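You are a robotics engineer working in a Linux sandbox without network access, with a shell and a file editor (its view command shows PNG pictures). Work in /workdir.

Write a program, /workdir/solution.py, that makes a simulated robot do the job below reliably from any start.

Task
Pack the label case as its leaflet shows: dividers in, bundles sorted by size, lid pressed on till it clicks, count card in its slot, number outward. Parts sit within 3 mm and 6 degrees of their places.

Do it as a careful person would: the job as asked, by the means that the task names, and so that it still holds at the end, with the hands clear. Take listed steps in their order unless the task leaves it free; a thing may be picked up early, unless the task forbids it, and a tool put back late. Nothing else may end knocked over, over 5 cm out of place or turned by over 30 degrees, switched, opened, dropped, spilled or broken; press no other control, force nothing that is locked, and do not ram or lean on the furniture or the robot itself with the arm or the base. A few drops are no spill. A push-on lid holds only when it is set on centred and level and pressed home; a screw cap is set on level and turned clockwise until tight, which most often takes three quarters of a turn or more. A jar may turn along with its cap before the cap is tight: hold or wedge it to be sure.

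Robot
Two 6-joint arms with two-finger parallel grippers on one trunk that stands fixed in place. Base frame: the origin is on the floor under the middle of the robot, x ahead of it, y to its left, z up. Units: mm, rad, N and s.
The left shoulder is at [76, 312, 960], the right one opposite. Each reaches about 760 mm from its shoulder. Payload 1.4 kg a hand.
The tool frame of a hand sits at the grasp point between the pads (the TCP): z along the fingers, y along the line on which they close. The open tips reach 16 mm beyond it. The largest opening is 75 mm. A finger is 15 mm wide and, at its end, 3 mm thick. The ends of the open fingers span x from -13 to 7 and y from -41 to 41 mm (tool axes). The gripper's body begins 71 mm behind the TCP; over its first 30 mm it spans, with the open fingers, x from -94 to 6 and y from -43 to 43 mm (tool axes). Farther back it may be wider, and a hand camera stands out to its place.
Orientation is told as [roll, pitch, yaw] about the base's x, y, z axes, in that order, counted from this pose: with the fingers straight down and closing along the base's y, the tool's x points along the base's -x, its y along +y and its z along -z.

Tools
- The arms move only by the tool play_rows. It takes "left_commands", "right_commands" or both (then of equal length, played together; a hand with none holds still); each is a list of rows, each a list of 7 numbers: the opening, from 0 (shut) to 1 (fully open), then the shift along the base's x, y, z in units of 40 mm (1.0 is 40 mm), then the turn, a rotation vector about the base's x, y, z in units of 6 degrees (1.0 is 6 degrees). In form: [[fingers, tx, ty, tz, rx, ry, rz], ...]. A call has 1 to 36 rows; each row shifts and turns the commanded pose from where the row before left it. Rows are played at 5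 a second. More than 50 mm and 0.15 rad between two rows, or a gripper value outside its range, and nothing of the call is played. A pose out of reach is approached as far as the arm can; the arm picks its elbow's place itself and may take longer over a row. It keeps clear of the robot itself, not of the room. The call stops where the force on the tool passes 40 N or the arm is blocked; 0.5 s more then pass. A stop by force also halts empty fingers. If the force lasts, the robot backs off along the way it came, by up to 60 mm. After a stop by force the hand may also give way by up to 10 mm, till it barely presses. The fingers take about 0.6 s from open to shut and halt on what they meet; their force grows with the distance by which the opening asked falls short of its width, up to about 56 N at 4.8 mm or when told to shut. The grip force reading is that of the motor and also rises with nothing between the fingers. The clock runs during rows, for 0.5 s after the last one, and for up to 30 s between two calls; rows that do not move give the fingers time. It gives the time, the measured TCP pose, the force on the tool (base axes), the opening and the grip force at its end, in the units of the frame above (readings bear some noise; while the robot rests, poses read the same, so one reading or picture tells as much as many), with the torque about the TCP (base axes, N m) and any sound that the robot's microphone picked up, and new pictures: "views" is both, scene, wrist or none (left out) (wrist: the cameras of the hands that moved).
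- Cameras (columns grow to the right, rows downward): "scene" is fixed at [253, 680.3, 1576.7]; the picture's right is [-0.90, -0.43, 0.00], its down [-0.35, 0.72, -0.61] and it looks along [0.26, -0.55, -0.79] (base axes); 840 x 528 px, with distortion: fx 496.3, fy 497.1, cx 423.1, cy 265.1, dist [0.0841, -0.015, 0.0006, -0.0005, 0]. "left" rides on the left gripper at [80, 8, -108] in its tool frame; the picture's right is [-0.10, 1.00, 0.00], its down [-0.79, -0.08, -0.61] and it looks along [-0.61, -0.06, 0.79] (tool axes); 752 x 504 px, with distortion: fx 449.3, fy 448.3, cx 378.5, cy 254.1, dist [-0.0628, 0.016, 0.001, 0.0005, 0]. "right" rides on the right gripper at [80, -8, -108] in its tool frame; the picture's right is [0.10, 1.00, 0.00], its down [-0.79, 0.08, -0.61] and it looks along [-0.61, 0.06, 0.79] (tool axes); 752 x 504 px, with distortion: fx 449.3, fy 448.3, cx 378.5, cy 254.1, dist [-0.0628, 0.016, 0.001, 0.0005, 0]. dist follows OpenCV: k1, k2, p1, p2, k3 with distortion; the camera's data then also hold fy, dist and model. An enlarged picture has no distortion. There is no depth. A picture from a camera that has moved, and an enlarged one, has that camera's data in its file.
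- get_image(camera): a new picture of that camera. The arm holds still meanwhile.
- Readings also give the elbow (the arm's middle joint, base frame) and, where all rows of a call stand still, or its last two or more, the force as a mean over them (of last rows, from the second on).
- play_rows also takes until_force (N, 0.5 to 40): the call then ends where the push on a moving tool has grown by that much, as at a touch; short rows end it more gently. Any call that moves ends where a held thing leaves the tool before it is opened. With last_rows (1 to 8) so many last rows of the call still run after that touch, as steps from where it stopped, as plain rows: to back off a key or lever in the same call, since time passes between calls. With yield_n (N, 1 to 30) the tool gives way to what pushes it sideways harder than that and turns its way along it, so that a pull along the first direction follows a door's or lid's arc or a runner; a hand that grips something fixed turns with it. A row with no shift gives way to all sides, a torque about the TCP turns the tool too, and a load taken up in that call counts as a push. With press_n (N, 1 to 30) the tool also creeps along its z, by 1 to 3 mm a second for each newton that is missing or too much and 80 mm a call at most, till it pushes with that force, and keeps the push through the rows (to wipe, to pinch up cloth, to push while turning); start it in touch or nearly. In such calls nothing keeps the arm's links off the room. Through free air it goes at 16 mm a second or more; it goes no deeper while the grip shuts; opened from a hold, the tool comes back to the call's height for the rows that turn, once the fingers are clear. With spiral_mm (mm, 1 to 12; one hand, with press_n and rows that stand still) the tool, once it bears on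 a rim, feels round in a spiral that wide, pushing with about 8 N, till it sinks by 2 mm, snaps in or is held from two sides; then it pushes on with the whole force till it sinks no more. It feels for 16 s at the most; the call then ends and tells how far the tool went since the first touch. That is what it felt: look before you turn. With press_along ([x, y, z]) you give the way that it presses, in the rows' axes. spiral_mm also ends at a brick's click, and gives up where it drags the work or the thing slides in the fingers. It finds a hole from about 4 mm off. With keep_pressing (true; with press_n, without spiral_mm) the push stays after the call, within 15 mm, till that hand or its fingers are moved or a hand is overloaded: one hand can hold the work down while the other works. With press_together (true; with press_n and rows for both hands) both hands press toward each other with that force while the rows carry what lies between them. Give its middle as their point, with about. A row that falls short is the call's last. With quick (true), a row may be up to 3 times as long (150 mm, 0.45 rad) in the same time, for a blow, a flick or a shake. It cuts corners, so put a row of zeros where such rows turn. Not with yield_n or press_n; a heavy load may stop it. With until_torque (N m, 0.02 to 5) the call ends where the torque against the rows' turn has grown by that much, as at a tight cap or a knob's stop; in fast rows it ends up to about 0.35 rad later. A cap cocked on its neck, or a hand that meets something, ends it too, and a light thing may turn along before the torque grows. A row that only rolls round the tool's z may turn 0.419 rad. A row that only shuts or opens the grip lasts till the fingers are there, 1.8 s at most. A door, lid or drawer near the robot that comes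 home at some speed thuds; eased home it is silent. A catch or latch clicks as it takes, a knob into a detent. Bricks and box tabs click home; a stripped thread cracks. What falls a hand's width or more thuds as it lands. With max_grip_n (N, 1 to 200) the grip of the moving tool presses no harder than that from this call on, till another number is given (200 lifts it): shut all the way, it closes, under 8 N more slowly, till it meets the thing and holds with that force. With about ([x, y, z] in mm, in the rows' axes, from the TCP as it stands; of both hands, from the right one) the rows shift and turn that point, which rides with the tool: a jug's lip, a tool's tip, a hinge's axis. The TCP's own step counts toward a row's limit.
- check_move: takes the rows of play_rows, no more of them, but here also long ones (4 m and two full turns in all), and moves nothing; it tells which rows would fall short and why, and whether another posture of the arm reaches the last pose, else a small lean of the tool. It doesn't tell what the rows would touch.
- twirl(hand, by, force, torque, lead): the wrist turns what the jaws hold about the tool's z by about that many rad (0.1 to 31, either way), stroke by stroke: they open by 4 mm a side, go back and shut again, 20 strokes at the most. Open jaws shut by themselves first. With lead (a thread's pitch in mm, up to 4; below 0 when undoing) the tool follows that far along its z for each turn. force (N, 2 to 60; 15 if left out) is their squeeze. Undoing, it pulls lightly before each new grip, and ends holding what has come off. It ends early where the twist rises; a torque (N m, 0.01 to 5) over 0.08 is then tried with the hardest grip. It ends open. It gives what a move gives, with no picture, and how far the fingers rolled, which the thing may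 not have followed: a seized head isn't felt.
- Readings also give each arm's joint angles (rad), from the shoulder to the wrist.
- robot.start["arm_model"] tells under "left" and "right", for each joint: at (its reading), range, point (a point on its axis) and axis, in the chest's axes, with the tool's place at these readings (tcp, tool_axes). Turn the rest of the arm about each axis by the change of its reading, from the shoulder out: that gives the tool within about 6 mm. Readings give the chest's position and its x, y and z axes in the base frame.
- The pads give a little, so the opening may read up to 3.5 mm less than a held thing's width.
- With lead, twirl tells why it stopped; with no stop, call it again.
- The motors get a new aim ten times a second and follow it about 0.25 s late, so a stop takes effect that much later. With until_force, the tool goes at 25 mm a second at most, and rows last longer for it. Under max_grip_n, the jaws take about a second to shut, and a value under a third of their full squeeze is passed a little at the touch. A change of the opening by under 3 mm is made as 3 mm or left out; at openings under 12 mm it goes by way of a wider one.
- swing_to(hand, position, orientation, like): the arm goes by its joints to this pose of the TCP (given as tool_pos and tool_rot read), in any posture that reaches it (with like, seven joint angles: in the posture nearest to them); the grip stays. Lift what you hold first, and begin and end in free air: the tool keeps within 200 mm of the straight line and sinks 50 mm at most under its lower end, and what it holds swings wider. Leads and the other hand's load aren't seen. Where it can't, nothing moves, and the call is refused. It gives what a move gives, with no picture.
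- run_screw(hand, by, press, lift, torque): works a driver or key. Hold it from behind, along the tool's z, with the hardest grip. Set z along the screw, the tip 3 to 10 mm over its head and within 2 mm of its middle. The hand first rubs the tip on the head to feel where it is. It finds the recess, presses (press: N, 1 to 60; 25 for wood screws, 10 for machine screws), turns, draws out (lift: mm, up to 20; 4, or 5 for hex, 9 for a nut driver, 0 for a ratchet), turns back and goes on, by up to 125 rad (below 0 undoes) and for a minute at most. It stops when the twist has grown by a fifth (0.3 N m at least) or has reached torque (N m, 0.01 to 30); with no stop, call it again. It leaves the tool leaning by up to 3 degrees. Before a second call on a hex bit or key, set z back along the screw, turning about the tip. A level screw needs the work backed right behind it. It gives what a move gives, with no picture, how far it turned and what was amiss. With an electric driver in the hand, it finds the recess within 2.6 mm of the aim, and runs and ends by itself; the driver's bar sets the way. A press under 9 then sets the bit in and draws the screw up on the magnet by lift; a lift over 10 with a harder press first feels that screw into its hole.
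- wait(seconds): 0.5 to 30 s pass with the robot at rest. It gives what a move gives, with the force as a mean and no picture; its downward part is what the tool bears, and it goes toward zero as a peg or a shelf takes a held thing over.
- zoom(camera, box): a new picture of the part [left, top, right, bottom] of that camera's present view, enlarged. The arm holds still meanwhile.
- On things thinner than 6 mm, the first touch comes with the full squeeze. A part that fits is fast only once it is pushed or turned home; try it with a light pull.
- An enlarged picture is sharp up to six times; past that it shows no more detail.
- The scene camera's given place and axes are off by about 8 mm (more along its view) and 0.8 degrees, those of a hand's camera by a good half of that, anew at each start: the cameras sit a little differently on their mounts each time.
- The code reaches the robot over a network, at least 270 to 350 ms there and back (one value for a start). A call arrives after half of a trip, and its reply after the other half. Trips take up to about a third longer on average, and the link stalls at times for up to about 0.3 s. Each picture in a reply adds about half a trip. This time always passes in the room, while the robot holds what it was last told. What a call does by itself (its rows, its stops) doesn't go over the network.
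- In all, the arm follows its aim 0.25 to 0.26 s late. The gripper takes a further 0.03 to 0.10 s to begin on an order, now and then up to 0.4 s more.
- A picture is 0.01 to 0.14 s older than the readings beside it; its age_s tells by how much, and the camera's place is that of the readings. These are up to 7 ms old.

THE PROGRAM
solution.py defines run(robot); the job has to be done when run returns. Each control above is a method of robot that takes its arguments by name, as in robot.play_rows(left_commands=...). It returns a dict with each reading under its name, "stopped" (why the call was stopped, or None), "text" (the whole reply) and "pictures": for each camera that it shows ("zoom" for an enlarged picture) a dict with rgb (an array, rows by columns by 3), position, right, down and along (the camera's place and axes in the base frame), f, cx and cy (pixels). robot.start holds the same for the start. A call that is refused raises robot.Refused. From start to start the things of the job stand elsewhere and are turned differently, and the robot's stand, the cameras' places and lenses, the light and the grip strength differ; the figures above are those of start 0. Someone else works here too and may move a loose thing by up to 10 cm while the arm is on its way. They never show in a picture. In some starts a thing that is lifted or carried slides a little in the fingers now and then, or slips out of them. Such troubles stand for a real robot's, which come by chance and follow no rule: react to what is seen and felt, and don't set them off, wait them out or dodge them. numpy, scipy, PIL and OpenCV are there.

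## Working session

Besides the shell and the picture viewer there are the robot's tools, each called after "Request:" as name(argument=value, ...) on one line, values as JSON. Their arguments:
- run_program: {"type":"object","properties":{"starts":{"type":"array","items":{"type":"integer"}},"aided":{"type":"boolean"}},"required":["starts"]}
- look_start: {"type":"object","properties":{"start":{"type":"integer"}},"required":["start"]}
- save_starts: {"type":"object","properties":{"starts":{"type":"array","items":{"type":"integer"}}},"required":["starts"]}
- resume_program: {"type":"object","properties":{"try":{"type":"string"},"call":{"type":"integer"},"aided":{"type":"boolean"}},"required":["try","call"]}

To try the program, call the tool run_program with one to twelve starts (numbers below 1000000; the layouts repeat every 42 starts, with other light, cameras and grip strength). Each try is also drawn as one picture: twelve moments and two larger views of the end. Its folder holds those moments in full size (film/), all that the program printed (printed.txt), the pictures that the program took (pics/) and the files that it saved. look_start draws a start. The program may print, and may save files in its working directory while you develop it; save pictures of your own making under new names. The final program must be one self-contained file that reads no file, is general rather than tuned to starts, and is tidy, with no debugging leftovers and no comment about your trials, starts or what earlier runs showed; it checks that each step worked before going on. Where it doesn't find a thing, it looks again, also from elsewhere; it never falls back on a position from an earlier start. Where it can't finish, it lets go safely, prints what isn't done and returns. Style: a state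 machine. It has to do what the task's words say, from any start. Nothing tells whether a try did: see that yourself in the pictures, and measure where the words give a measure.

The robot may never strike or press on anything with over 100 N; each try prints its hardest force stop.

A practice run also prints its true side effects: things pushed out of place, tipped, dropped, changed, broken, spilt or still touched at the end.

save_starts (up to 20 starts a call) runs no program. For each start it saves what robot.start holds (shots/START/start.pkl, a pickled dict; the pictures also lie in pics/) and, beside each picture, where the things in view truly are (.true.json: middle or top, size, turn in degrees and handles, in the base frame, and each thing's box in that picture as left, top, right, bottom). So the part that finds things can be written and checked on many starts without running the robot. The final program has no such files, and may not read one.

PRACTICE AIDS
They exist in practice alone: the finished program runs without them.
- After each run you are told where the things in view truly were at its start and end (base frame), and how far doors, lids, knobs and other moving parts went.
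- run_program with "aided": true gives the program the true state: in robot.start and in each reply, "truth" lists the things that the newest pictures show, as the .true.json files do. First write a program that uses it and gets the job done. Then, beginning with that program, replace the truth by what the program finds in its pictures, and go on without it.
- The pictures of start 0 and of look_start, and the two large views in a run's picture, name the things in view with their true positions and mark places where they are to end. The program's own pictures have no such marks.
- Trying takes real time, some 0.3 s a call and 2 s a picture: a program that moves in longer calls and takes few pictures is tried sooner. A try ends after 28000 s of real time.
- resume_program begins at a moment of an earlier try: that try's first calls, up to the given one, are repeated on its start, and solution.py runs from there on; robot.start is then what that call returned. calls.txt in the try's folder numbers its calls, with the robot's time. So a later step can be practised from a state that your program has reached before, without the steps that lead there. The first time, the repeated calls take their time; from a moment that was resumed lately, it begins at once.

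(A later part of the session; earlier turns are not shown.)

```bash
cd /workdir && ls dev dev/src && wc -l dev/src/*.py && cat dev/src/10_geometry.py dev/src/20_parts.py
```

```text
dev:
P1.pkl
V.pkl
V2.pkl
__pycache__
a1.py
a2.py
a3.py
b1.py
ba.pkl
ba0.py
ba1.py
ba_model.py
ba_out.pkl
build.sh
cal0.py
cal1.py
cal2.py
dbg.py
ed.py
ev.sh
ex.py
ex2.py
f0.py
f1.py
f2.py
f3.py
faces.pkl
found.pkl
hl.py
kin.py
leaf.py
live
live.sh
m2.py
mont.py
p1.py
packer.py
plot.py
rp.py
s1.py
s2.py
seg.sh
self.pkl
self2.pkl
sh.sh
sl.py
src
src_bak1
src_bak2
stub.py
t1.py
t2.py
t3.py
t4.py
t4.sh
t5.py
t6.py
t7.py
t8.py
tab.py
top.py
tr.py
vis0.py
wrap.py
z1.py
z2.py
z3.py
z4.py
z5.py
z6.py
z7.py
z8.py
z9.py

dev/src:
10_geometry.py
20_parts.py
30_vision.py
40_arm.py
50_workplace.py
60_planning.py
70_packer.py
   72 dev/src/10_geometry.py
  155 dev/src/20_parts.py
  321 dev/src/30_vision.py
  190 dev/src/40_arm.py
  179 dev/src/50_workplace.py
  269 dev/src/60_planning.py
  414 dev/src/70_packer.py
 1600 total
"""Packs the label case: dividers, bundles by size, lid, count card.

Everything is worked out in the board frame: origin on the work board where the middle of the trough
stands at first, x away from the size stickers, y along the trough to the XL end, z up; mm and rad.
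Each hand camera is located by fitting the edges of the known station to its picture, which also
calibrates the arm as the job goes on. The state machine is the class Packer at the end.
"""
import copy
import functools
import itertools
from collections import namedtuple

import cv2
import numpy as np
from scipy.spatial.transform import Rotation

# ----------------------------------------------------------------------------------- geometry

X, Y, Z = np.eye(3)
CORNERS = np.array(list(itertools.product((-1, 1), repeat=3)))
BOX_EDGES = CORNERS[[(a, b) for a in range(8) for b in range(a) if a ^ b in (1, 2, 4)]]


def pose(place=(0, 0, 0), axes=np.eye(3)):
    place, axes = np.asarray(place, float), np.asarray(axes, float)
    T = np.zeros(np.broadcast_shapes(place.shape[:-1], axes.shape[:-2]) + (4, 4))
    T[..., :3, :3], T[..., :3, 3], T[..., 3, 3] = axes, place, 1
    return T


def turn(axis, angle=1.0):
    vector = np.asarray(angle, float)[..., None] * axis
    axes = Rotation.from_rotvec(vector.reshape(-1, 3)).as_matrix()
    return pose(axes=axes.reshape(vector.shape + (3,)))


def inverse(T):
    return np.linalg.inv(T)


def apply(T, points):
    points = np.asarray(points, float)
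    shift = T[..., :3, 3] if points.ndim == 1 else T[..., None, :3, 3]
    return points @ np.swapaxes(T[..., :3, :3], -1, -2) + shift


def nudged(T, step):
    """T shifted by step[:3] and turned about its own origin by the rotation vector step[3:]."""
    return pose(T[..., :3, 3] + step[..., :3], (turn(step[..., 3:]) @ T)[..., :3, :3])


def difference(A, B):
    """The step that nudges B onto A."""
    shift, rotation = A[..., :3, 3] - B[..., :3, 3], A[..., :3, :3] @ np.swapaxes(B[..., :3, :3], -1, -2)
    return np.concatenate([shift, Rotation.from_matrix(rotation.reshape(-1, 3, 3)).as_rotvec().reshape(shift.shape)], -1)


def length(vectors):
    return np.linalg.norm(vectors, axis=-1)


def levelled(T):
    """T set down on the board, with only its turn about z kept."""
    return pose(T[:3, 3] * (1, 1, 0)) @ turn(Z, np.arctan2(T[1, 0], T[0, 0]))


def spread(shift, angle, frame=np.eye(4)):
    """Covariance of a pose with these standard deviations along and about the frame's axes."""
    axes = np.kron(np.eye(2), frame[:3, :3])
    return axes @ np.diag(np.r_[np.ones(3) * shift, np.ones(3) * angle] ** 2) @ axes.T


# -------------------------------------------------------------------------------------- parts

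COLOURS = dict(bench=(165, 161, 154), mat=(70, 110, 89), case=(182, 181, 181), wood=(158, 116, 74),
               cloth=(54, 54, 54), white=(220, 215, 206), card=(195, 160, 28), glass=(192, 195, 196),
               xl=(88, 152, 97), xxl=(82, 127, 186), xxxl=(205, 130, 53), red=(180, 64, 58),
               purple=(145, 110, 190), gloom=(40, 27, 14))
SIZES = ("xl", "xxl", "xxxl")
BUNDLES = SIZES + ("red", "purple")
PLATES = ("divider", "card")

BOARD_HEIGHT = 740.0
BOARD_X, BOARD_Y, BENCH = (-257.3, 71.6), (-319.5, 319.5), -10.0
FLOOR, LEDGE, RIM, CARD_RIM, HOLDER_RIM, LEAD_IN = 4.0, 7.9, 17.0, 15.0, 11.0, 1.2
STICKER_X, STICKER_Y = -45.65, dict(xl=110.9, xxl=28.15, xxxl=-55.1)
DIVIDER_Y = (-20.2, 76.6)
BUNDLE_Y = dict(xl=(96.7, 125.1), xxl=(56.6, 28.2, -0.2), xxxl=(-40.1, -68.5, -96.9, -125.3))
CARD_SLOT = (-50.6, -116.3)
HOLDERS = {(-87.6, 245.0): "card", (-32.6, 245.0): "divider", (22.4, 245.0): "divider"}

Step = namedtuple("Step", "kind goal")
STEPS = ([Step("divider", pose((0, y, FLOOR + 13))) for y in DIVIDER_Y]
         + [Step(size, pose((0, y, FLOOR + 12))) for size in SIZES for y in BUNDLE_Y[size]]
         + [Step("lid", pose((0, 0, LEDGE + 12.3))), Step("card", pose((*CARD_SLOT, FLOOR + 20)) @ turn(Z, np.pi / 2))])

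Box = namedtuple("Box", "material pose half")


def box(material, x, y, z):
    spans = np.sort([x, y, z])
    return Box(material, pose(spans.mean(1)), np.ptp(spans, axis=1) / 2)


def walls(material, middle, outer, inner, z):
    (x, y), found = middle, []
    for s in (-1, 1):
        found.append(box(material, (x + s * inner[0], x + s * outer[0]), (y - outer[1], y + outer[1]), z))
        found.append(box(material, (x - outer[0], x + outer[0]), (y + s * inner[1], y + s * outer[1]), z))
    return found


def bevel(material, middle, axis, half_length, size):
    """A square bar standing on one edge: the lead-in of a rib or a wall, or a cut corner."""
    return Box(material, pose(middle) @ turn(axis, np.pi / 4), np.where(axis, half_length, size / 2 ** 0.5))


def pocket(material, middle, outer, inner, z):
    """Four walls with a lead-in round their inner top edge."""
    (x, y), (wide, long), neck = middle, np.add(inner, LEAD_IN), z[1] - LEAD_IN
    found = walls(material, middle, outer, inner, (z[0], neck)) + walls(material, middle, outer, (wide, long), (neck, z[1]))
    for s in (-1, 1):
        found.append(bevel(material, (x + s * wide, y, neck), Y, long, LEAD_IN))
        found.append(bevel(material, (x, y + s * long, neck), X, wide, LEAD_IN))
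    return found


def board_boxes():
    found = [box("mat", BOARD_X, BOARD_Y, (-0.5, 0)), box("wood", BOARD_X, BOARD_Y, (BENCH, -0.1))]
    for (x, y), kind in HOLDERS.items():
        wide, long = dict(card=(1.5, 22.8), divider=(1.85, 24.3))[kind]
        found += pocket("wood", (x, y), (8, 29.05), (wide, long), (0, HOLDER_RIM))
        found.append(box("gloom", (x - wide, x + wide), (y - long, y + long), (9.4, 9.6)))
    return found


def case_boxes():
    found = [box("case", (-59.7, 31.55), (-148.2, 148.2), (0, FLOOR))]
    found += walls("case", (0, 0), (31.7, 148.2), (26, 143), (1, LEDGE))
    found += pocket("case", (0, 0), (26.65, 143.45), (23.55, 140.2), (FLOOR, RIM))
    found += pocket("case", CARD_SLOT, (6.0, 27.05), (1.45, 22.75), (FLOOR, CARD_RIM))
    for y, side, end in itertools.product(DIVIDER_Y, (-3.4, 3.4), (-1, 1)):
        found.append(box("case", (end * 19.6, end * 24), (y + side - 1.53, y + side + 1.53), (FLOOR, RIM - 1.15)))
        found.append(bevel("case", (end * 21.8, y + side, RIM - 1.15), X, 2.2, 1.53))
    for size, y in STICKER_Y.items():
        found.append(box(size, (STICKER_X - 10.05, STICKER_X + 10.05), (y - 24.05, y + 24.05), (FLOOR, FLOOR + 0.2)))
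    return found


SHAPES = {size: [box("cloth", (-22.1, 22.1), (-13.9, 13.9), (-11.6, 11.6)), box(size, (-22.4, 22.4), (-8.9, 8.9), (-12, 12))]
          for size in BUNDLES}
SHAPES.update(divider=[box("white", (-23.1, 23.1), (-1.2, 1.2), (-11.3, 11.3)), box("white", (-21.4, 21.4), (-1.2, 1.2), (-13, 13)),
                       *(bevel("white", (x, 0, z), Y, 1.2, 1.7) for x in (-21.4, 21.4) for z in (-11.3, 11.3))],
              card=[box("card", (-22, 22), (-1, 1), (-20, 20))],
              lid=[box("glass", (-30.4, 30.4), (-147.1, 147.1), (-12.2, 12.2)), box("case", (-6.8, 6.8), (-27.6, 27.6), (12.2, 35.6))],
              robot=[box("cloth", (-100, 150), (-600, 600), (830, 853))],
              board=board_boxes(), case=case_boxes(), station=board_boxes() + case_boxes())


class Thing:
    """A rigid thing made of boxes. A bundle's print is on its +z face, the card's on its +y face."""

    def __init__(self, kind, where):
        self.kind, self.pose, self.print_seen, self.packed = kind, where, False, False
        boxes = SHAPES[kind]
        self.frames = np.array([b.pose for b in boxes])
        self.halves = np.array([b.half for b in boxes])
        self.colours = np.array([COLOURS[b.material] for b in boxes], float)
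        self.clear = np.array([b.material == "glass" for b in boxes])
        self.half = self.halves.max(0)
        top_only = BOX_EDGES[(BOX_EDGES[:, :, 2] > 0).all(1)]
        self.edges = np.concatenate([apply(b.pose, (BOX_EDGES if b.half[2] > 0.3 else top_only) * b.half)
                                     for b in boxes])

    @property
    def middle(self):
        return self.pose[:3, 3]

    def reach(self, where, direction=Z):
        """How far the thing extends from its middle in a direction, when posed so."""
        return np.abs(direction @ where[..., :3, :3]) @ self.half

    def outline(self):
        """Points along the edges of its main box, in its own axes."""
        ends = apply(self.frames[0], BOX_EDGES * self.half)
        return np.concatenate([np.linspace(a, b, 2 + int(length(b - a) / 12)) for a, b in ends])

    def twins(self):
        """The turns that leave it as good as unchanged."""
        axes = dict(card=[], divider=[X, Y, Z]).get(self.kind, [Z])
        return np.array([np.eye(4)] + [turn(axis, np.pi) for axis in axes])


class Solids:
    """The boxes of several things, for casting rays at."""

    def __init__(self, things):
        self.frames = np.concatenate([t.pose @ t.frames for t in things])
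        self.halves = np.concatenate([t.halves for t in things])
        self.colours = np.concatenate([t.colours for t in things])
        self.clear = np.concatenate([t.clear for t in things])

    def cast(self, eye, rays):
        """For each unit ray: the distance to the first opaque box, its normal there, and the colour seen."""
        axes, rows = self.frames[:, :3, :3], np.arange(len(rays))
        start = np.einsum("mji,mj->im", axes, eye - self.frames[:, :3, 3]).astype(np.float32)[:, None]
        slope = (rays @ axes.transpose(2, 1, 0) + 1e-9).astype(np.float32)
        middle, half = -start / slope, self.halves.T.astype(np.float32)[:, None] / np.abs(slope)
        entry = middle - half
        distance = entry.max(0)
        distance[(distance > (middle + half).min(0)) | (distance < 0)] = np.inf

        def first(allowed):
            masked = np.where(allowed, distance, np.inf)
            index = masked.argmin(1)
            face, hit = entry[:, rows, index].argmax(0), np.isfinite(masked[rows, index])[:, None]
            normal = np.where(hit, -np.sign(slope[face, rows, index])[:, None] * axes[index, :, face], Z)
            colour = np.where(hit, self.colours[index], COLOURS["bench"])
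            return masked[rows, index], normal, colour * (0.53 + 0.47 * np.maximum(normal[:, 2:], 0))

        depth, normal, seen = first(~self.clear)
        if self.clear.any():
            glass_depth, _, glass = first(self.clear)
            seen += 0.28 * (glass_depth < depth)[:, None] * (glass - seen)
        return depth, normal, seen
```

```bash
cd /workdir && cat dev/src/30_vision.py
```

```text
# ------------------------------------------------------------------------------------- vision

# One finger's outline as the hand camera sees it (tool axes, y from the pad outwards): up the
# outer edge, over the tip and down the far edge of the pad.
FINGER = np.array([[6.04, 22.87, -49.0], [5.98, 13.22, -25.75], [5.88, 7.56, -11.94], [5.71, 6.13, -3.3],
                   [5.91, 2.59, 15.5], [5.0, 0.15, 15.57], [-5.22, 0.04, 15.21], [-17.84, 0.05, 1.17],
                   [-32.99, 1.1, -15.45], [-44.75, 1.91, -28.38]])

Probes = namedtuple("Probes", "points pixels normals contrast shaded")
Fit = namedtuple("Fit", "pose information share count")


def contrast(before, after):
    return np.log((after + 15) / (before + 15))


def hue_and_brightness(change):
    return change - change.mean(-1, keepdims=True), change.mean(-1)


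def chroma(rgb):
    logs = np.log(np.asarray(rgb, np.float32) + 10)
    return logs - logs.mean(-1, keepdims=True)


class View:
    """A picture, with the pose that its camera is believed to have."""

    def __init__(self, picture):
        self.image = cv2.GaussianBlur(np.asarray(picture["rgb"], np.float32), (0, 0), 0.7)
        self.size = np.array(self.image.shape[1::-1])
        self.lens = np.array([[picture["f"], 0, picture["cx"]],
                              [0, picture.get("fy", picture["f"]), picture["cy"]], [0, 0, 1.0]])
        self.distortion = np.array(picture.get("dist", np.zeros(5)), float)
        axes = Rotation.from_matrix(np.c_[picture["right"], picture["down"], picture["along"]]).as_matrix()
        self.pose = pose(picture["position"], axes)
        self.free = np.ones(self.image.shape[:2], np.uint8)

    @property
    def eye(self):
        return self.pose[:3, 3]

    def project(self, points):
        local = (points - self.eye) @ self.pose[:3, :3]
        depth = np.maximum(local[..., 2], 0.1)
        x, y, (k1, k2, p1, p2) = local[..., 0] / depth, local[..., 1] / depth, self.distortion[:4]
        r = np.minimum(x * x + y * y, 2.5)
        gain = 1 + k1 * r + k2 * r * r + 2 * p1 * np.clip(y, -2, 2) + 2 * p2 * np.clip(x, -2, 2)
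        return np.stack([x * gain + p2 * r, y * gain + p1 * r], -1) * np.diag(self.lens)[:2] + self.lens[:2, 2]

    def rays(self, pixels):
        flat = cv2.undistortPoints(np.asarray(pixels, float).reshape(-1, 1, 2), self.lens, self.distortion)[:, 0]
        rays = np.c_[flat, np.ones(len(flat))] @ self.pose[:3, :3].T
        return rays / length(rays)[:, None]

    def on_level(self, pixel, z):
        ray = self.rays(pixel)[0]
        return self.eye + ray * (z - self.eye[2]) / min(ray[2], -0.01)

    def shows(self, pixels):
        inside = ((pixels > 4) & (pixels < self.size - 5)).all(-1)
        index = np.clip(pixels, 0, self.size - 1).astype(int)
        return inside & (self.free[index[..., 1], index[..., 0]] > 0)

    def colours(self, pixels):
        grid = pixels.astype(np.float32).reshape(len(pixels), -1, 2)
        found = cv2.remap(self.image, grid, None, cv2.INTER_LINEAR, borderMode=cv2.BORDER_REPLICATE)
        return found.reshape(pixels.shape[:-1] + (3,))

    def hide_hand(self, tool, opening):
        """Marks the part of the picture that the hand's own fingers and body cover."""
        root = [[-80, 2, -60], [6, 2, -66], [6, 29, -66], [6, 28, -56]]
        outlines = [(np.r_[FINGER, root] + Y * opening / 2) * (1, side, 1) for side in (-1, 1)]
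        outlines.append(np.array([[7, -45, -62], [7, 45, -62], [7, 45, -90], [7, -45, -90]]))
        covered = np.zeros_like(self.free)
        for outline in outlines:
            cv2.fillPoly(covered, [self.project(apply(tool, outline)).round().astype(np.int32)], 1)
        self.free = 1 - cv2.dilate(covered, np.ones((9, 9)))

    def balanced(self):
        """The picture, tinted so that the green board has its usual colour."""
        rgb = self.image[::4, ::4].reshape(-1, 3)
        mat = rgb[length(chroma(rgb) - chroma(COLOURS["mat"])) < 0.17]
        return self.image * np.float32(COLOURS["mat"] / np.median(mat, 0) if len(mat) > 200 else 1)

    def materials(self):
        """A mask for each material, from the colour of each pixel."""
        rgb, names = self.balanced, BUNDLES + ("card", "mat", "wood", "case")
        hues, known = chroma(rgb), chroma([COLOURS[name] for name in names])
        nearest = (hues @ known.T - (known ** 2).sum(1) / 2).argmax(-1)
        masks = {name: nearest == index for index, name in enumerate(names)}
        brightness = rgb.max(-1)
        masks["cloth"] = (masks["case"] & (brightness < 75)) | (brightness < 28)
        masks["white"] = masks["case"] & (brightness > 85) & (length(hues - known[-1]) < 0.11)
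        return {name: mask & (self.free > 0) for name, mask in masks.items()}


def edge_probes(view, thing, others):
    """Points on the thing's edges that should show, with the change of colour expected across each."""
    ends = apply(thing.pose, thing.edges)
    spans = ends[:, 1] - ends[:, 0]
    pixels_per_mm = view.lens[0, 0] / np.maximum(length(ends.mean(1) - view.eye), 90)
    sizes = length(spans) * pixels_per_mm
    counts = np.clip(sizes / 8, 1 if len(ends) > 100 else np.clip(sizes / 2.5, 1, 12), 100).astype(int)
    edge = np.repeat(np.arange(len(ends)), counts)
    along = (np.arange(len(edge)) - (np.cumsum(counts) - counts)[edge] + 0.5) / counts[edge]
    points = ends[edge, 0] + along[:, None] * spans[edge]
    pixels = view.project(points)
    tangents = (view.project(points + 0.001 * spans[edge]) - pixels) * 1000
    keep = view.shows(pixels) & (length(tangents) * np.minimum(along, 1 - along) > 2)
    solids = Solids([thing] + others)
    sight = points[keep] - view.eye
    keep[keep] = solids.cast(view.eye, sight / length(sight)[:, None])[0] > length(sight) - 0.15
    if keep.sum() < 8:
        return None
    points, pixels, tangents = points[keep], pixels[keep], tangents[keep]
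    normals = tangents[:, ::-1] * (-1, 1) / length(tangents)[:, None]
    (_, facing_a, seen_a), (_, facing_b, seen_b) = (solids.cast(view.eye, view.rays(pixels + k * normals)) for k in (-1.5, 1.5))
    change, shaded = contrast(seen_a, seen_b), np.minimum(facing_a[:, 2], facing_b[:, 2]) < 0.6
    keep = length(change) > 0.06
    if keep.sum() < 8:
        return None
    return Probes(points[keep], pixels[keep], normals[keep], change[keep], shaded[keep])


def finger_probes(view, tool, opening):
    points, normals = [], []
    for side, k in itertools.product((-1, 1), range(len(FINGER) - 1)):
        a, b = apply(tool, (FINGER[k:k + 2] + Y * opening / 2) * (1, side, 1))
        tangent = view.project(b) - view.project(a)
        count = max(6, int(length(tangent) / 5))
        along = np.linspace(0.05, 0.95, count) if length(b - a) > 5 else np.linspace(0.4, 0.6, count)
        points.append(a + along[:, None] * (b - a))
        normals.append(np.tile(side * tangent[::-1] * (-1, 1) / length(tangent), (count, 1)))
    points = np.concatenate(points)
    return Probes(points, view.project(points), np.concatenate(normals), np.full(points.shape, 0.8),
                  np.ones(len(points), bool))


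def edge_matches(view, probes, radius):
    """For each probe, the offsets along its normal of the likeliest edges, and their scores."""
    steps = np.arange(-radius - 3, radius + 4)
    lines = probes.pixels[:, None] + steps[:, None] * probes.normals[:, None]
    across = probes.normals[:, None, ::-1] * (1, -1)
    profile = sum(view.colours(lines + k * across) for k in (-1.5, 0, 1.5)) / 3
    slope = length(profile[:, 2:] - profile[:, :-2])
    before, here, after = slope[:, 1:-3], slope[:, 2:-2], slope[:, 3:-1]
    hue, brightness = hue_and_brightness(contrast(profile[:, 1:-5], profile[:, 5:-1]))
    due_hue, due_brightness = hue_and_brightness(0.85 * probes.contrast[:, None])
    shaded = probes.shaded[:, None]
    misfit = (length(hue - due_hue) / (0.03 + 0.4 * length(due_hue) + 0.03 * shaded)) ** 2
    misfit += ((brightness - due_brightness) / (0.1 + 0.35 * np.abs(due_brightness) + 0.5 * length(due_hue) + 0.15 * shaded)) ** 2
    strength = np.minimum(np.hypot(2.5 * length(hue), brightness) / np.minimum(np.hypot(2.5 * length(due_hue), due_brightness), 0.15), 1)
    scores = np.exp(-0.5 * misfit) * strength ** 2 * ((here > before) & (here >= after) & (here > 3))
    offsets = steps[3:-3] + np.clip(0.5 * (before - after) / np.minimum(before - 2 * here + after, -1e-6), -1, 1)
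    best = np.argsort(-scores, 1)[:, :5]
    return np.take_along_axis(offsets, best, 1), np.take_along_axis(scores, best, 1)


def fit_pose(view, probe, expected, covariance, radius, start=None, camera=False):
    """Fits a pose so that the edges given by probe(pose) fall on edges of the picture.

    The pose is a thing's, or with camera=True the view's own. It is drawn towards the expected
    one as the covariance allows; edges are first sought within radius pixels.
    """
    current, stiffness = expected if start is None else start, np.linalg.inv(covariance)
    radii = [int(r) for r in (radius, radius / 2, radius / 5) if r >= 5] + [4, 3]
    for radius in radii:
        probes = probe(current)
        if probes is None:
            return Fit(expected, np.zeros((6, 6)), 0.0, 0)
        moved = view.project(probes.points + 0.05 * np.eye(3)[:, None]) - probes.pixels
        slopes = (moved * probes.normals).sum(2).T / 0.05
        slopes = np.c_[slopes, np.cross(probes.points - current[:3, 3], slopes)] * (-1 if camera else 1)
        offsets, scores = edge_matches(view, probes, radius)
        pull, step = stiffness @ difference(current, expected), np.zeros(6)
        for blur in np.geomspace(0.6 * radius, max(0.6, radius / 10), 14):
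            votes = scores * np.exp(-0.5 * ((offsets - (slopes @ step)[:, None]) / blur) ** 2)
            total = votes.sum(1)
            weights = total / (total + 0.08) * np.sqrt(scores.max(1))
            weighted = slopes.T * weights / (2 * blur) ** 2
            targets = (votes * offsets).sum(1) / (total + 1e-12)
            step = np.linalg.solve(weighted @ slopes + stiffness, weighted @ targets - pull)
        current = nudged(current, step)
    hue, brightness = hue_and_brightness(probes.contrast)
    matched = weights[np.hypot(2.5 * length(hue), brightness) > 0.15] > 0.35
    return Fit(current, weighted @ slopes, float(matched.sum() / max(len(matched), 1)), len(matched))


def fit_camera(view, landmark, others, expected, covariance, radius):
    def probe(where):
        trial.pose = where
        return edge_probes(trial, landmark, others)

    trial = copy.copy(view)
    return fit_pose(trial, probe, expected, covariance, radius, camera=True)


def fit_thing(view, kind, expected, others, covariance, radius):
    """Fits a thing close to where it is expected, and from farther off if that matches clearly better."""
    near, far = (fit_pose(view, lambda where: edge_probes(view, Thing(kind, where), others), expected, covariance, r)
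                 for r in (4, radius))
    return far if far.share > near.share + 0.03 else near


def loosened(fit, covariance):
    return fit._replace(information=fit.information @ np.linalg.inv(np.eye(6) + covariance @ fit.information))


def merged(fits):
    first, information = fits[0].pose, sum(fit.information for fit in fits)
    pull = sum(fit.information @ difference(fit.pose, first) for fit in fits)
    step = np.linalg.solve(information + np.linalg.inv(spread(30, 0.1)), pull)
    return fits[0]._replace(pose=nudged(first, step), information=information)


def blobs(mask, least):
    """The middles and areas of the patches of a mask, largest first."""
    mask = cv2.morphologyEx(mask.astype(np.uint8), cv2.MORPH_CLOSE, np.ones((3, 3)))
    _, _, stats, middles = cv2.connectedComponentsWithStats(cv2.morphologyEx(mask, cv2.MORPH_OPEN, np.ones((3, 3))))
    return sorted(((m, s[4]) for m, s in zip(middles[1:], stats[1:]) if s[4] >= least), key=lambda b: -b[1])


def find_case(view, model, contents=()):
    """Seeks the size stickers in a view whose frame has z = 0 on the board.

    Returns the case's rough pose in that frame and the camera's fit in the case's own frame, or None.
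    """
    def agreement(case, material, points):
        pixels = view.project(apply(case, points))
        shown = view.materials[material][tuple(pixels[view.shows(pixels)].astype(int).T[::-1])]
        return (shown.sum() + 1) / (len(shown) + 2)

    marks = {size: [(STICKER_X + x, middle + y, FLOOR) for x in (-7, 7) for y in range(-20, 21, 5)]
             for size, middle in STICKER_Y.items()}
    marks["case"] = [(STICKER_X + x, y, FLOOR) for x in (-7, 0, 7) for y in (-22, -13, -4, 60, 70, 79)]
    marks["mat"] = [(x, y, 0) for x in (-85, -72, 60) for y in range(-200, 201, 20)]
    spots = {size: [view.on_level(m, FLOOR) for m, _ in blobs(view.materials[size], 20)[:10]] for size in SIZES}
    guesses = []
    for first, second in itertools.combinations(SIZES, 2):
        for a, b in itertools.product(spots[first], spots[second]):
            if abs(length(a - b) / (STICKER_Y[first] - STICKER_Y[second]) - 1) < 0.25:
                middle = (STICKER_X, (STICKER_Y[first] + STICKER_Y[second]) / 2, FLOOR)
                guesses.append(pose((a + b) / 2) @ turn(Z, np.arctan2(b[0] - a[0], a[1] - b[1])) @ inverse(pose(middle)))
    guesses.sort(key=lambda case: -sum(agreement(case, *mark) for mark in marks.items()))
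    found = [(case, fit_camera(view, Thing(model, pose()), list(contents), inverse(case) @ view.pose, spread(30, 0.08), 40))
             for case in guesses[:3]]
    return max((f for f in found if f[1].share > 0.5 and f[1].count > 120), key=lambda f: f[1].share, default=None)


def resting_turns(kind):
    """The ways in which a thing of this kind may be found lying, flat or propped on an edge."""
    half_turn, full_turn = (turn(Z, np.radians(np.arange(0, end, 10))) for end in (180, 360))
    if kind in BUNDLES:
        return np.concatenate([half_turn, half_turn @ turn(X, np.pi / 2), half_turn @ turn(Y, np.pi / 2),
                               full_turn @ turn(X, 0.4), full_turn @ turn(Y, 0.35)])
    return np.concatenate([half_turn @ turn(X, np.pi / 2), half_turn, full_turn @ turn(X, 0.9)])


def match_patch(view, kind, pixel, height):
    """The few poses of a thing that would best explain the coloured patch at a pixel."""
    middle = view.on_level(pixel, height)
    shrink = min(1.0, length(middle - view.eye) / view.lens[0, 0])
    boxes = SHAPES[kind][:2 if kind in BUNDLES else 1]
    crop = np.array([[shrink, 0, 64 - shrink * pixel[0]], [0, shrink, 64 - shrink * pixel[1]]])
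    evidence = [cv2.warpAffine((2 * view.materials[b.material].astype(np.float32) - 1) * view.free, crop, (128, 128))
                for b in boxes]
    found = []
    for turned in resting_turns(kind):
        where = pose(middle) @ turned
        eye, drawing = apply(inverse(where), view.eye), np.zeros((80, 80), np.uint8)
        for index, b in enumerate(boxes):
            corners = ((view.project(apply(where, CORNERS * b.half)) - pixel) * shrink + 40).round().astype(np.int32)
            for axis in (0, 2) if index else (0, 1, 2):
                if abs(eye[axis]) > b.half[axis]:
                    cv2.fillConvexPoly(drawing, cv2.convexHull(corners[CORNERS[:, axis] * eye[axis] > 0]), index + 1)
        score = sum(cv2.matchTemplate(e, (drawing == index + 1).astype(np.float32), cv2.TM_CCORR) * (index + 1)
                    for index, e in enumerate(evidence))
        _, best, _, at = cv2.minMaxLoc(score)
        found.append((best, pose(view.on_level(pixel + (np.array(at) - 24) / shrink, height)) @ turned))
    return [where for score, where in sorted(found, key=lambda f: -f[0])[:3] if score > 100]


def match_lid(view, bare):
    """The pose of the lid that would best explain where the bare board looks paler than elsewhere."""
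    green, half, cell = chroma(COLOURS["mat"]), SHAPES["lid"][0].half, 3
    paleness = (np.clip(1 - chroma(view.balanced) @ green / (green @ green), 0, 0.5) - 0.2) * bare * view.free
    grid = np.moveaxis(np.mgrid[-480:300:cell, -480:480:cell, 2 * half[2]:2 * half[2] + 1], 0, -1)[:, :, 0]
    evidence = cv2.remap(paleness.astype(np.float32), view.project(grid).astype(np.float32), None, cv2.INTER_LINEAR)
    found = []
    for turned in turn(Z, np.radians(np.arange(0, 180, 2))):
        drawing = np.zeros((111, 111), np.float32)
        for border, value in ((12, -1), (0, 1)):
            corners = apply(turned, CORNERS * (half + border))[:, 1::-1] / cell + 55
            cv2.fillConvexPoly(drawing, cv2.convexHull(corners.round().astype(np.int32)), value)
        _, best, _, (column, row) = cv2.minMaxLoc(cv2.matchTemplate(evidence, drawing, cv2.TM_CCORR))
        found.append((best, pose(grid[row + 55, column + 55] - half[2] * Z) @ turned))
    return [where for score, where in sorted(found, key=lambda f: -f[0])[:1] if score > 150]


def shows_print(view, thing, axis, others):
    """Whether the thing's face on this axis that is turned to the camera is printed; None if it can't be told."""
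    eye = apply(inverse(thing.pose), view.eye)
    side = np.sign(eye[axis]) * thing.half[axis]
    reach = (4, 16)[axis == 1]
    grid = [np.insert([a, b], axis, side) for b in np.linspace(-reach, reach, 9) for a in np.arange(-18.0, 19)]
    points = apply(thing.pose, grid)
    sight, pixels = points - view.eye, view.project(points)
    shown = view.shows(pixels) & (Solids(others).cast(view.eye, sight / length(sight)[:, None])[0] > length(sight))
    steepness = (abs(eye[axis]) - abs(side)) / length(eye)
    if steepness < 0.25 or shown.mean() < 0.7:
        return None
    brightness = (np.log(view.colours(pixels).mean(1) + 5) * shown).reshape(9, -1)
    strokes = np.percentile(cv2.morphologyEx(brightness, cv2.MORPH_BLACKHAT, np.ones((1, 9))).ravel()[shown], 90)
    if strokes > 0.09:
        return True
    return False if strokes < 0.055 and steepness * view.lens[0, 0] > 0.7 * length(eye) else None
```

```bash
cd /workdir && cat dev/src/40_arm.py dev/src/50_workplace.py
```

```text
# --------------------------------------------------------------------------------------- arms

JOINTS = ((Z, (0, 0, 0)), (Y, (20, 0, 0)), (Y, (0, 0, 264)), (Y, (-60, 0, 245)), (X, (0, 0, 74)), (Z, (0, 0, 0)))
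WRIST_TO_TCP = np.array([44, 0, 166.3])
STRAIGHT_ELBOW = np.arctan2(60, 245)
JOINT_LOW = np.array([-1.9, -1.5, STRAIGHT_ELBOW + 0.25, -1.53, -1.53, -2.05])
JOINT_HIGH = np.array([1.9, 2.05, 3.05, 1.53, 1.53, 2.05])
FINGERS_DOWN = pose(axes=np.diag([-1, 1, -1]))
WIDE_OPEN = 75.0
# Points on the gripper's body and on the camera, in tool axes.
HAND_BULK = np.array([*itertools.product((-95, -44, 7), (-45, 45), (-71, -101, -150)),
                      *((x, y, z) for x, z in ((88, -102), (102, -120), (86, -132)) for y in (-19, -6, 6, 19))], float)
# Balls (tool axes; x, y, z, radius) that the robot keeps off the edge of its slab (arm's axes; x, z).
HAND_BALLS = np.array([[89, 0, -128, 35], [-85, 34, -59, 30], [-85, -34, -59, 30], [-22, 0, -50, 65]])
SLAB_EDGE = (74, -107)
PLAY = spread(0.8, 0.003)
# Likely size of an arm's errors: of its stand, joint offsets, joint sag per mm of lever, of its tool.
ERROR_SPREAD = np.r_[30, 30, 10, 0.005, 0.005, 0.06, [0.04] * 6, [1e-4] * 6, 2, 2, 2, [0.006] * 3]


def link_frames(joints):
    frames = [np.eye(4)]
    for k, (axis, offset) in enumerate(JOINTS):
        frames.append(frames[-1] @ pose(offset) @ turn(axis, joints[..., k]))
    return np.stack(frames[1:], -3)


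def tool_at(joints):
    return link_frames(joints)[..., -1, :, :] @ pose(WRIST_TO_TCP)


def joints_at(tool):
    """Joint angles for a tool pose in the arm's own frame; out of reach, the elbow comes out straight."""
    upper, fore, last = (length(np.array(offset)) for _, offset in JOINTS[2:5])
    x, y, z = np.moveaxis(apply(tool, -WRIST_TO_TCP), -1, 0)
    swing = np.arctan2(y, x)
    axes = turn(Z, -swing) @ tool
    pitch = np.arctan2(axes[..., 0, 2], axes[..., 2, 2]) % (2 * np.pi)
    out, up = np.hypot(x, y) - JOINTS[1][1][0] - last * np.sin(pitch), z - last * np.cos(pitch)
    bend = np.arccos(np.clip((out ** 2 + up ** 2 - upper ** 2 - fore ** 2) / (2 * upper * fore), -1, 1))
    shoulder = np.arctan2(out, up) - np.arctan2(fore * np.sin(bend), upper + fore * np.cos(bend))
    elbow = bend + STRAIGHT_ELBOW
    return np.stack([swing, shoulder, elbow, pitch - shoulder - elbow, -np.arcsin(np.clip(axes[..., 1, 2], -1, 1)),
                     np.arctan2(axes[..., 1, 0], axes[..., 1, 1])], -1)


def joint_errors(errors, joints):
    frames = link_frames(joints)
    axes = np.einsum("...kij,kj->...ki", frames[..., :3, :3], np.array([axis for axis, _ in JOINTS]))
    hand = apply(frames[..., -1, :, :], 66 * Z)
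    levers = np.cross(axes, hand[..., None, :] - frames[..., :3, 3])[..., 2]
    return errors[..., 6:12] - errors[..., 12:18] * levers


def true_tool(errors, joints):
    stand, tool = nudged(np.eye(4), errors[..., :6]), nudged(np.eye(4), errors[..., 18:])
    return stand @ tool_at(joints + joint_errors(errors, joints)) @ tool


class Arm:
    """One arm: turns true poses in the board frame into rows, and learns its errors from its camera."""

    def __init__(self, robot, side):
        self.robot, self.side, self.outward = robot, side, 1 if side == "left" else -1
        points = robot.start["arm_model"][side]["point"]
        self.foot = pose(np.add(robot.start["chest position"], [*points[0][:2], points[1][2]]))
        self.stand = self.foot
        self.errors, self.error_covariance, self.slack = np.zeros(24), np.diag(ERROR_SPREAD ** 2), np.eye(4)
        self.sightings, self.opening = [], WIDE_OPEN
        self.note(robot.start)
        self.command = self.reading
        self.mount = inverse(self.reading) @ View(robot.start["pictures"][side]).pose
        self.mount_fits = [Fit(inverse(self.mount), np.linalg.inv(spread(7, 0.004)), 1.0, 0)]

    def note(self, reply):
        self.reply, self.width = reply, reply[self.side + "_grip_width"]
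        axes = Rotation.from_euler("xyz", reply[self.side + "_tool_rot"]).as_matrix()
        self.reading = pose(reply[self.side + "_tool_pos"], axes) @ FINGERS_DOWN

    @property
    def joints(self):
        return joints_at(inverse(self.foot) @ self.reading)

    @property
    def tool(self):
        return self.tool_for(self.joints)

    @property
    def robot_frame(self):
        return self.stand @ nudged(np.eye(4), self.errors[:6] * (1, 1, 1, 0, 0, 0)) @ inverse(self.foot)

    def tool_for(self, joints):
        return self.stand @ true_tool(self.errors, joints) @ self.slack

    def joints_for(self, tool):
        """The joint readings that give a true pose; one that is too far is drawn in, so that the elbow stays bent."""
        stand, end = self.stand @ nudged(np.eye(4), self.errors[:6]), nudged(np.eye(4), self.errors[18:]) @ self.slack
        true = joints_at(inverse(stand) @ tool @ inverse(end))
        joints = true - joint_errors(self.errors, true - self.errors[6:12])
        return joints + np.maximum(JOINT_LOW[2] + 0.01 - joints[..., 2:3], 0) * (0, -0.5, 1, -0.5, 0, 0)

    def leeway(self, tool):
        """How far a pose is from a joint's limit, in rad, or from the robot's own body, in units of 100 mm."""
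        joints = self.joints_for(tool)
        bulk, balls = (apply(tool_at(joints), points) for points in (HAND_BULK, HAND_BALLS[:, :3]))
        from_foot = np.maximum(bulk[..., 0] - 75, np.abs(bulk[..., 1]) - 55)
        from_slab = length(np.maximum(balls[..., ::2] - SLAB_EDGE, 0)) - HAND_BALLS[:, 3]
        return np.concatenate([joints - JOINT_LOW, JOINT_HIGH - joints, from_foot / 100, from_slab / 100], -1).min(-1)

    def within_reach(self, tool):
        return self.tool_for(np.clip(self.joints_for(tool), JOINT_LOW + 0.01, JOINT_HIGH - 0.01))

    def camera_slopes(self, joints):
        trials = self.errors + np.r_[np.zeros((1, 24)), 1e-3 * np.diag(ERROR_SPREAD)]
        cameras = self.stand @ true_tool(trials, joints[..., None, :]) @ self.mount
        changes = difference(cameras[..., 1:, :, :], cameras[..., :1, :, :])
        return cameras[..., 0, :, :], np.swapaxes(changes, -1, -2) / (1e-3 * ERROR_SPREAD)

    def camera_covariance(self):
        slopes = self.camera_slopes(self.joints)[1]
        return slopes @ self.error_covariance @ slopes.T + PLAY

    def view_of(self, picture):
        view = View(picture)
        self.reading = view.pose @ self.mount_fits[0].pose
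        if self.width > WIDE_OPEN - 0.3 and len(self.mount_fits) < 6:
            self.learn_mount(view)
        view.pose = self.tool @ self.mount
        view.hide_hand(self.tool, self.width)
        return view

    def look(self):
        return self.view_of(self.robot.get_image(camera=self.side)["pictures"][self.side])

    def learn_mount(self, view):
        """Finds where the camera sits on the hand from the outline of the open fingers."""
        nominal, view.pose = self.mount_fits[0].pose, np.eye(4)
        fit = fit_pose(view, lambda tool: finger_probes(view, tool, WIDE_OPEN), nominal, spread(7, 0.004), 70)
        if fit.share > 0.55:
            self.mount_fits.append(fit)
            self.mount = inverse(merged(self.mount_fits).pose)

    def learn(self, fit):
        """Refits the arm's errors to all camera poses measured so far."""
        weight = loosened(fit, PLAY).information
        self.sightings.append((self.joints, fit.pose, weight))
        joints, cameras, weights = map(np.array, zip(*self.sightings))
        crowding = (length(joints - joints[:, None]) < 0.08).sum(1)
        for attempt in range(3):
            expected, slopes = self.camera_slopes(joints)
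            misses = difference(cameras, expected)
            trust = 1 / crowding / (1 + attempt * np.einsum("ni,nij,nj->n", misses, weights, misses) / 50)
            weighted = trust[:, None, None] * np.swapaxes(slopes, 1, 2) @ weights
            self.error_covariance = np.linalg.inv((weighted @ slopes).sum(0) + np.diag(ERROR_SPREAD ** -2))
            pull = np.einsum("nij,nj->i", weighted, misses) - self.errors / ERROR_SPREAD ** 2
            self.errors = self.errors + self.error_covariance @ pull
        tool = self.stand @ true_tool(self.errors, self.joints)
        camera = nudged(tool @ self.mount, PLAY @ weight @ difference(fit.pose, tool @ self.mount))
        self.slack = inverse(tool) @ camera @ inverse(self.mount)

    @property
    def lag(self):
        return difference(self.reading, self.command)

    def play(self, steps, **options):
        """Plays steps of the commanded pose; False if the robot stopped short."""
        rows = np.c_[np.full(len(steps), self.opening / WIDE_OPEN), steps / np.repeat([40, np.radians(6)], 3)].tolist()
        for first in range(0, len(rows), 36):
            self.note(self.robot.play_rows(**{self.side + "_commands": rows[first:first + 36]}, **options))
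            if self.reply["stopped"]:
                self.command = self.reading
                return False
        self.command = functools.reduce(nudged, steps, self.command)
        return True

    def move(self, *tools, pace=30.0, touching=False, **options):
        """Takes the tool through true poses, at so many mm a row; in free air, its lag is learnt as well."""
        path = np.r_[[self.command], self.foot @ tool_at(self.joints_for(np.array(tools)))]
        legs = difference(path[1:], path[:-1])
        counts = 1 + np.maximum(length(legs[:, :3]) / pace, length(legs[:, 3:]) / 0.14).astype(int)
        arrived = self.play(np.repeat(legs / counts[:, None], counts, 0), **options)
        if not touching:
            self.command = nudged(self.command, self.lag * (0.25 if length(self.lag[:3]) < 5 else 1))
        return arrived

    def set_fingers(self, opening, **options):
        self.opening = min(opening, WIDE_OPEN)
        self.play(np.zeros((2, 6)), **options)


# ---------------------------------------------------------------------------------- workplace

WORK_AREA = np.array([[-330, -440], [150, 400]])


def settled(thing, where, level):
    """The pose in which the thing lies flat on a level, on the face that is lowest now."""
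    up = where[:3, np.abs(where[2, :3]).argmax()]
    axis = np.cross(up * np.sign(up[2]), Z)
    flat = nudged(where, np.r_[0, 0, 0, axis / np.sinc(np.arcsin(length(axis)) / np.pi)])
    flat[2, 3] = level + thing.reach(flat)
    return flat


class Workplace:
    """What is known of the things on the bench, kept up to date from the hand cameras."""

    def __init__(self):
        self.board, self.case, self.robot = (Thing(kind, pose()) for kind in ("board", "case", "robot"))
        self.things, self.case_seen = [], False
        self.held = self.in_hand = self.as_gripped = None

    def others(self, thing=None):
        return [t for t in [self.board, self.case, self.robot] + self.things if t is not thing]

    def in_case(self, thing):
        x, y, _ = apply(inverse(self.case.pose), thing.middle)
        return thing is not self.held and -60 < x < 32 and abs(y) < 149

    def level_under(self, thing):
        if self.in_case(thing):
            return LEDGE if thing.kind == "lid" else FLOOR
        return 0 if BOARD_X[0] < thing.middle[0] < BOARD_X[1] and abs(thing.middle[1]) < BOARD_Y[1] else BENCH

    def observe(self, arm):
        """Takes a picture, and finds its camera, the case and what the hand holds."""
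        view = arm.look()
        if not arm.sightings:
            found = find_case(view, "station")
            if not found:
                return view
            arm.learn(found[1])
        self.robot.pose = arm.robot_frame
        if self.held:
            self.held.pose = arm.tool @ self.in_hand
        self.place_camera(arm, view)
        if self.held:
            self.find_held(arm, view)
        return view

    def place_camera(self, arm, view):
        expected, covariance = arm.tool @ arm.mount, 4 * arm.camera_covariance()
        doubt = np.trace(covariance[:3, :3]) ** 0.5 / 200 + np.trace(covariance[3:, 3:]) ** 0.5
        radius = np.clip(view.lens[0, 0] * doubt, 15, 40)
        lever = np.c_[np.r_[X, 0, 0, 0], np.r_[Y, 0, 0, 0], np.r_[np.cross(Z, expected[:3, 3] - self.case.middle), Z]]
        drift = lever @ np.diag([1.5, 1.5, 0.01]) ** 2 @ lever.T
        by_board = fit_camera(view, self.board, self.others(self.board), expected, covariance, radius)
        by_case = fit_camera(view, self.case, self.others(self.case), expected, covariance + 4 * drift, radius + 5)
        self.case_seen = by_case.share > 0.5 and by_case.count > 50
        fits = [loosened(by_case, drift)] * self.case_seen + [by_board] * (by_board.share > 0.5 and by_board.count > 30)
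        if fits:
            arm.learn(merged(fits))
        view.pose = arm.tool @ arm.mount
        if self.case_seen:
            self.move_case(view.pose @ inverse(by_case.pose) @ self.case.pose, view.eye)
        elif by_case.count > 50:
            contents = [Thing(t.kind, inverse(self.case.pose) @ t.pose) for t in self.things if self.in_case(t)]
            found = find_case(view, "case", contents)
            if found:
                self.move_case(view.pose @ inverse(found[1].pose), view.eye)
                self.case_seen = True

    def move_case(self, where, eye):
        """Moves the case with its contents, keeping the part of it that is near the eye as it was seen."""
        near = pose(np.clip(apply(inverse(where), eye)[1], -140, 140) * Y)
        change = levelled(where @ near) @ inverse(self.case.pose @ near)
        for thing in [t for t in self.things if self.in_case(t)] + [self.case]:
            thing.pose = change @ thing.pose

    def find_held(self, arm, view):
        tool, others = arm.tool, self.others(self.held)
        firm, slid = (fit_thing(view, self.held.kind, tool @ self.as_gripped, others, spread(shift, angle, tool), radius)
                      for shift, angle, radius in ((0.3, (0.007, 0.003, 0.007), 6), ((3, 0.3, 3), (0.01, 0.1, 0.01), 25)))
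        if slid.share > max(firm.share + (0.4 if self.held.kind in PLATES else 0.05), 0.5):
            self.as_gripped, firm = inverse(tool) @ slid.pose, slid
        self.in_hand, self.held.pose = inverse(tool) @ firm.pose, firm.pose

    def fit_resting(self, view, kind, guess, others, radius=12):
        """Fits a thing that lies somewhere; if lying flat on what is under it matches about as well, it is held to that."""
        thing = Thing(kind, guess)
        shift, angle = ((0.8, 2, 2), 0.06) if self.in_case(thing) else ((6, 6, 3), 0.03 if kind == "lid" else 0.15)
        best = fit_thing(view, kind, guess, others, spread(shift, angle), radius)
        least = best.share - (0.3 if kind == "divider" else 0.15)
        for where in (guess, best.pose):
            flat = settled(thing, where, self.level_under(thing))
            change = difference(flat, where)
            if length(change[3:]) < 0.125 and abs(change[2]) < 6:
                flat[:3, 3] = view.on_level(view.project(where[:3, 3]), flat[2, 3])
                fit = fit_thing(view, kind, flat, others, spread(np.minimum(shift, (3, 3, 0.1)), (0.005, 0.005, angle)), 8)
                if fit.share > max(least, 0.45):
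                    best, least = fit, fit.share
        return best

    def find_again(self, view, thing):
        """Whether the thing is about where it was, which updates its pose; None if it doesn't show."""
        fit = self.fit_resting(view, thing.kind, thing.pose, self.others(thing))
        if fit.count < 25:
            return None
        if fit.share > 0.45:
            change, lengthwise = difference(fit.pose, thing.pose), thing.pose[:3, 0]
            end_on = abs(apply(inverse(thing.pose), view.eye)[1]) < 0.3 * length(view.eye - thing.middle)
            if thing.kind in PLATES and end_on and length(change[:3]) < 4:
                change[:3] -= lengthwise * (lengthwise @ change[:3])
            thing.pose = nudged(thing.pose, change)
            self.find_print(view, thing)
        return fit.share > 0.45

    def find_print(self, view, thing):
        """Turns a thing's pose over if its print shows on the other side than believed."""
        if thing.kind in SIZES + ("card",):
            axis, flip = (1, Z) if thing.kind == "card" else (2, X)
            printed = shows_print(view, thing, axis, self.others(thing))
            if printed is not None:
                thing.print_seen = True
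                if printed != (apply(inverse(thing.pose), view.eye)[axis] > 0):
                    thing.pose = thing.pose @ turn(flip, np.pi)

    def take_stock(self, view, sought=None):
        """Forgets the things that are gone from a view, and adds those that are new in it."""
        for thing in list(self.things):
            in_range = length(thing.middle - view.eye) < 400 and view.shows(view.project(thing.middle))
            if in_range and not thing.packed and self.find_again(view, thing) is False:
                self.things.remove(thing)
        for middle, kind in itertools.product(HOLDERS, ("card", "divider")):
            guess = pose((*middle, SHAPES[kind][0].half[2])) @ turn(Z, np.pi / 2)
            if length(guess[:3, 3] - view.eye) < 400:
                self.add_best(view, kind, [guess])
        self.add_patches(view, BUNDLES + (sought,) * (sought in PLATES and self.lacks(sought)))
        if self.lacks("lid"):
            bare = self.unexplained(view, *set(COLOURS) - {"mat", "wood"}) & ~self.unexplained(view, "mat")
            self.add_best(view, "lid", match_lid(view, bare))

    def add_patches(self, view, kinds=BUNDLES):
        """Adds the things that show as patches of their colour where none is known; returns them."""
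        known = len(self.things)
        for kind in kinds:
            material = SHAPES[kind][-1].material
            for pixel, _ in blobs(view.materials[material] & self.unexplained(view, material), 60)[:12]:
                spot = view.on_level(pixel, 10)
                near = length(spot - view.eye) < 450 and (np.clip(spot[:2], *WORK_AREA) == spot[:2]).all()
                if near and self.unexplained(view, material)[int(pixel[1]), int(pixel[0])]:
                    self.add_best(view, kind, match_patch(view, kind, pixel, 10))
        return self.things[known:]

    def lacks(self, kind):
        return sum(t.kind == kind for t in self.things) < sum(step.kind == kind for step in STEPS)

    def unexplained(self, view, *materials):
        """The pixels where nothing known would show one of these materials."""
        mask = np.ones(view.free.shape, np.uint8)
        for thing in self.others():
            for b in SHAPES[thing.kind]:
                if b.material in materials:
                    edges = np.linspace(*np.swapaxes(BOX_EDGES, 0, 1), 2 + int(b.half.max() / 20)).reshape(-1, 3)
                    pixels = view.project(apply(thing.pose @ b.pose, edges * (b.half + 2)))
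                    cv2.fillConvexPoly(mask, cv2.convexHull(np.clip(pixels, -9999, 9999).astype(np.int32)), 0)
        return mask > 0

    def add_best(self, view, kind, guesses):
        fits = [self.fit_resting(view, kind, g, self.others()) for g in guesses if not self.taken(g)]
        fits = [f for f in fits if f.share > 0.55 and f.count > 25 and not self.taken(f.pose)]
        if fits:
            self.things.append(Thing(kind, max(fits, key=lambda f: f.share).pose))
            self.find_print(view, self.things[-1])

    def taken(self, where):
        return any(length(t.middle - where[:3, 3]) < 12 for t in self.things if t.kind != "lid")
```

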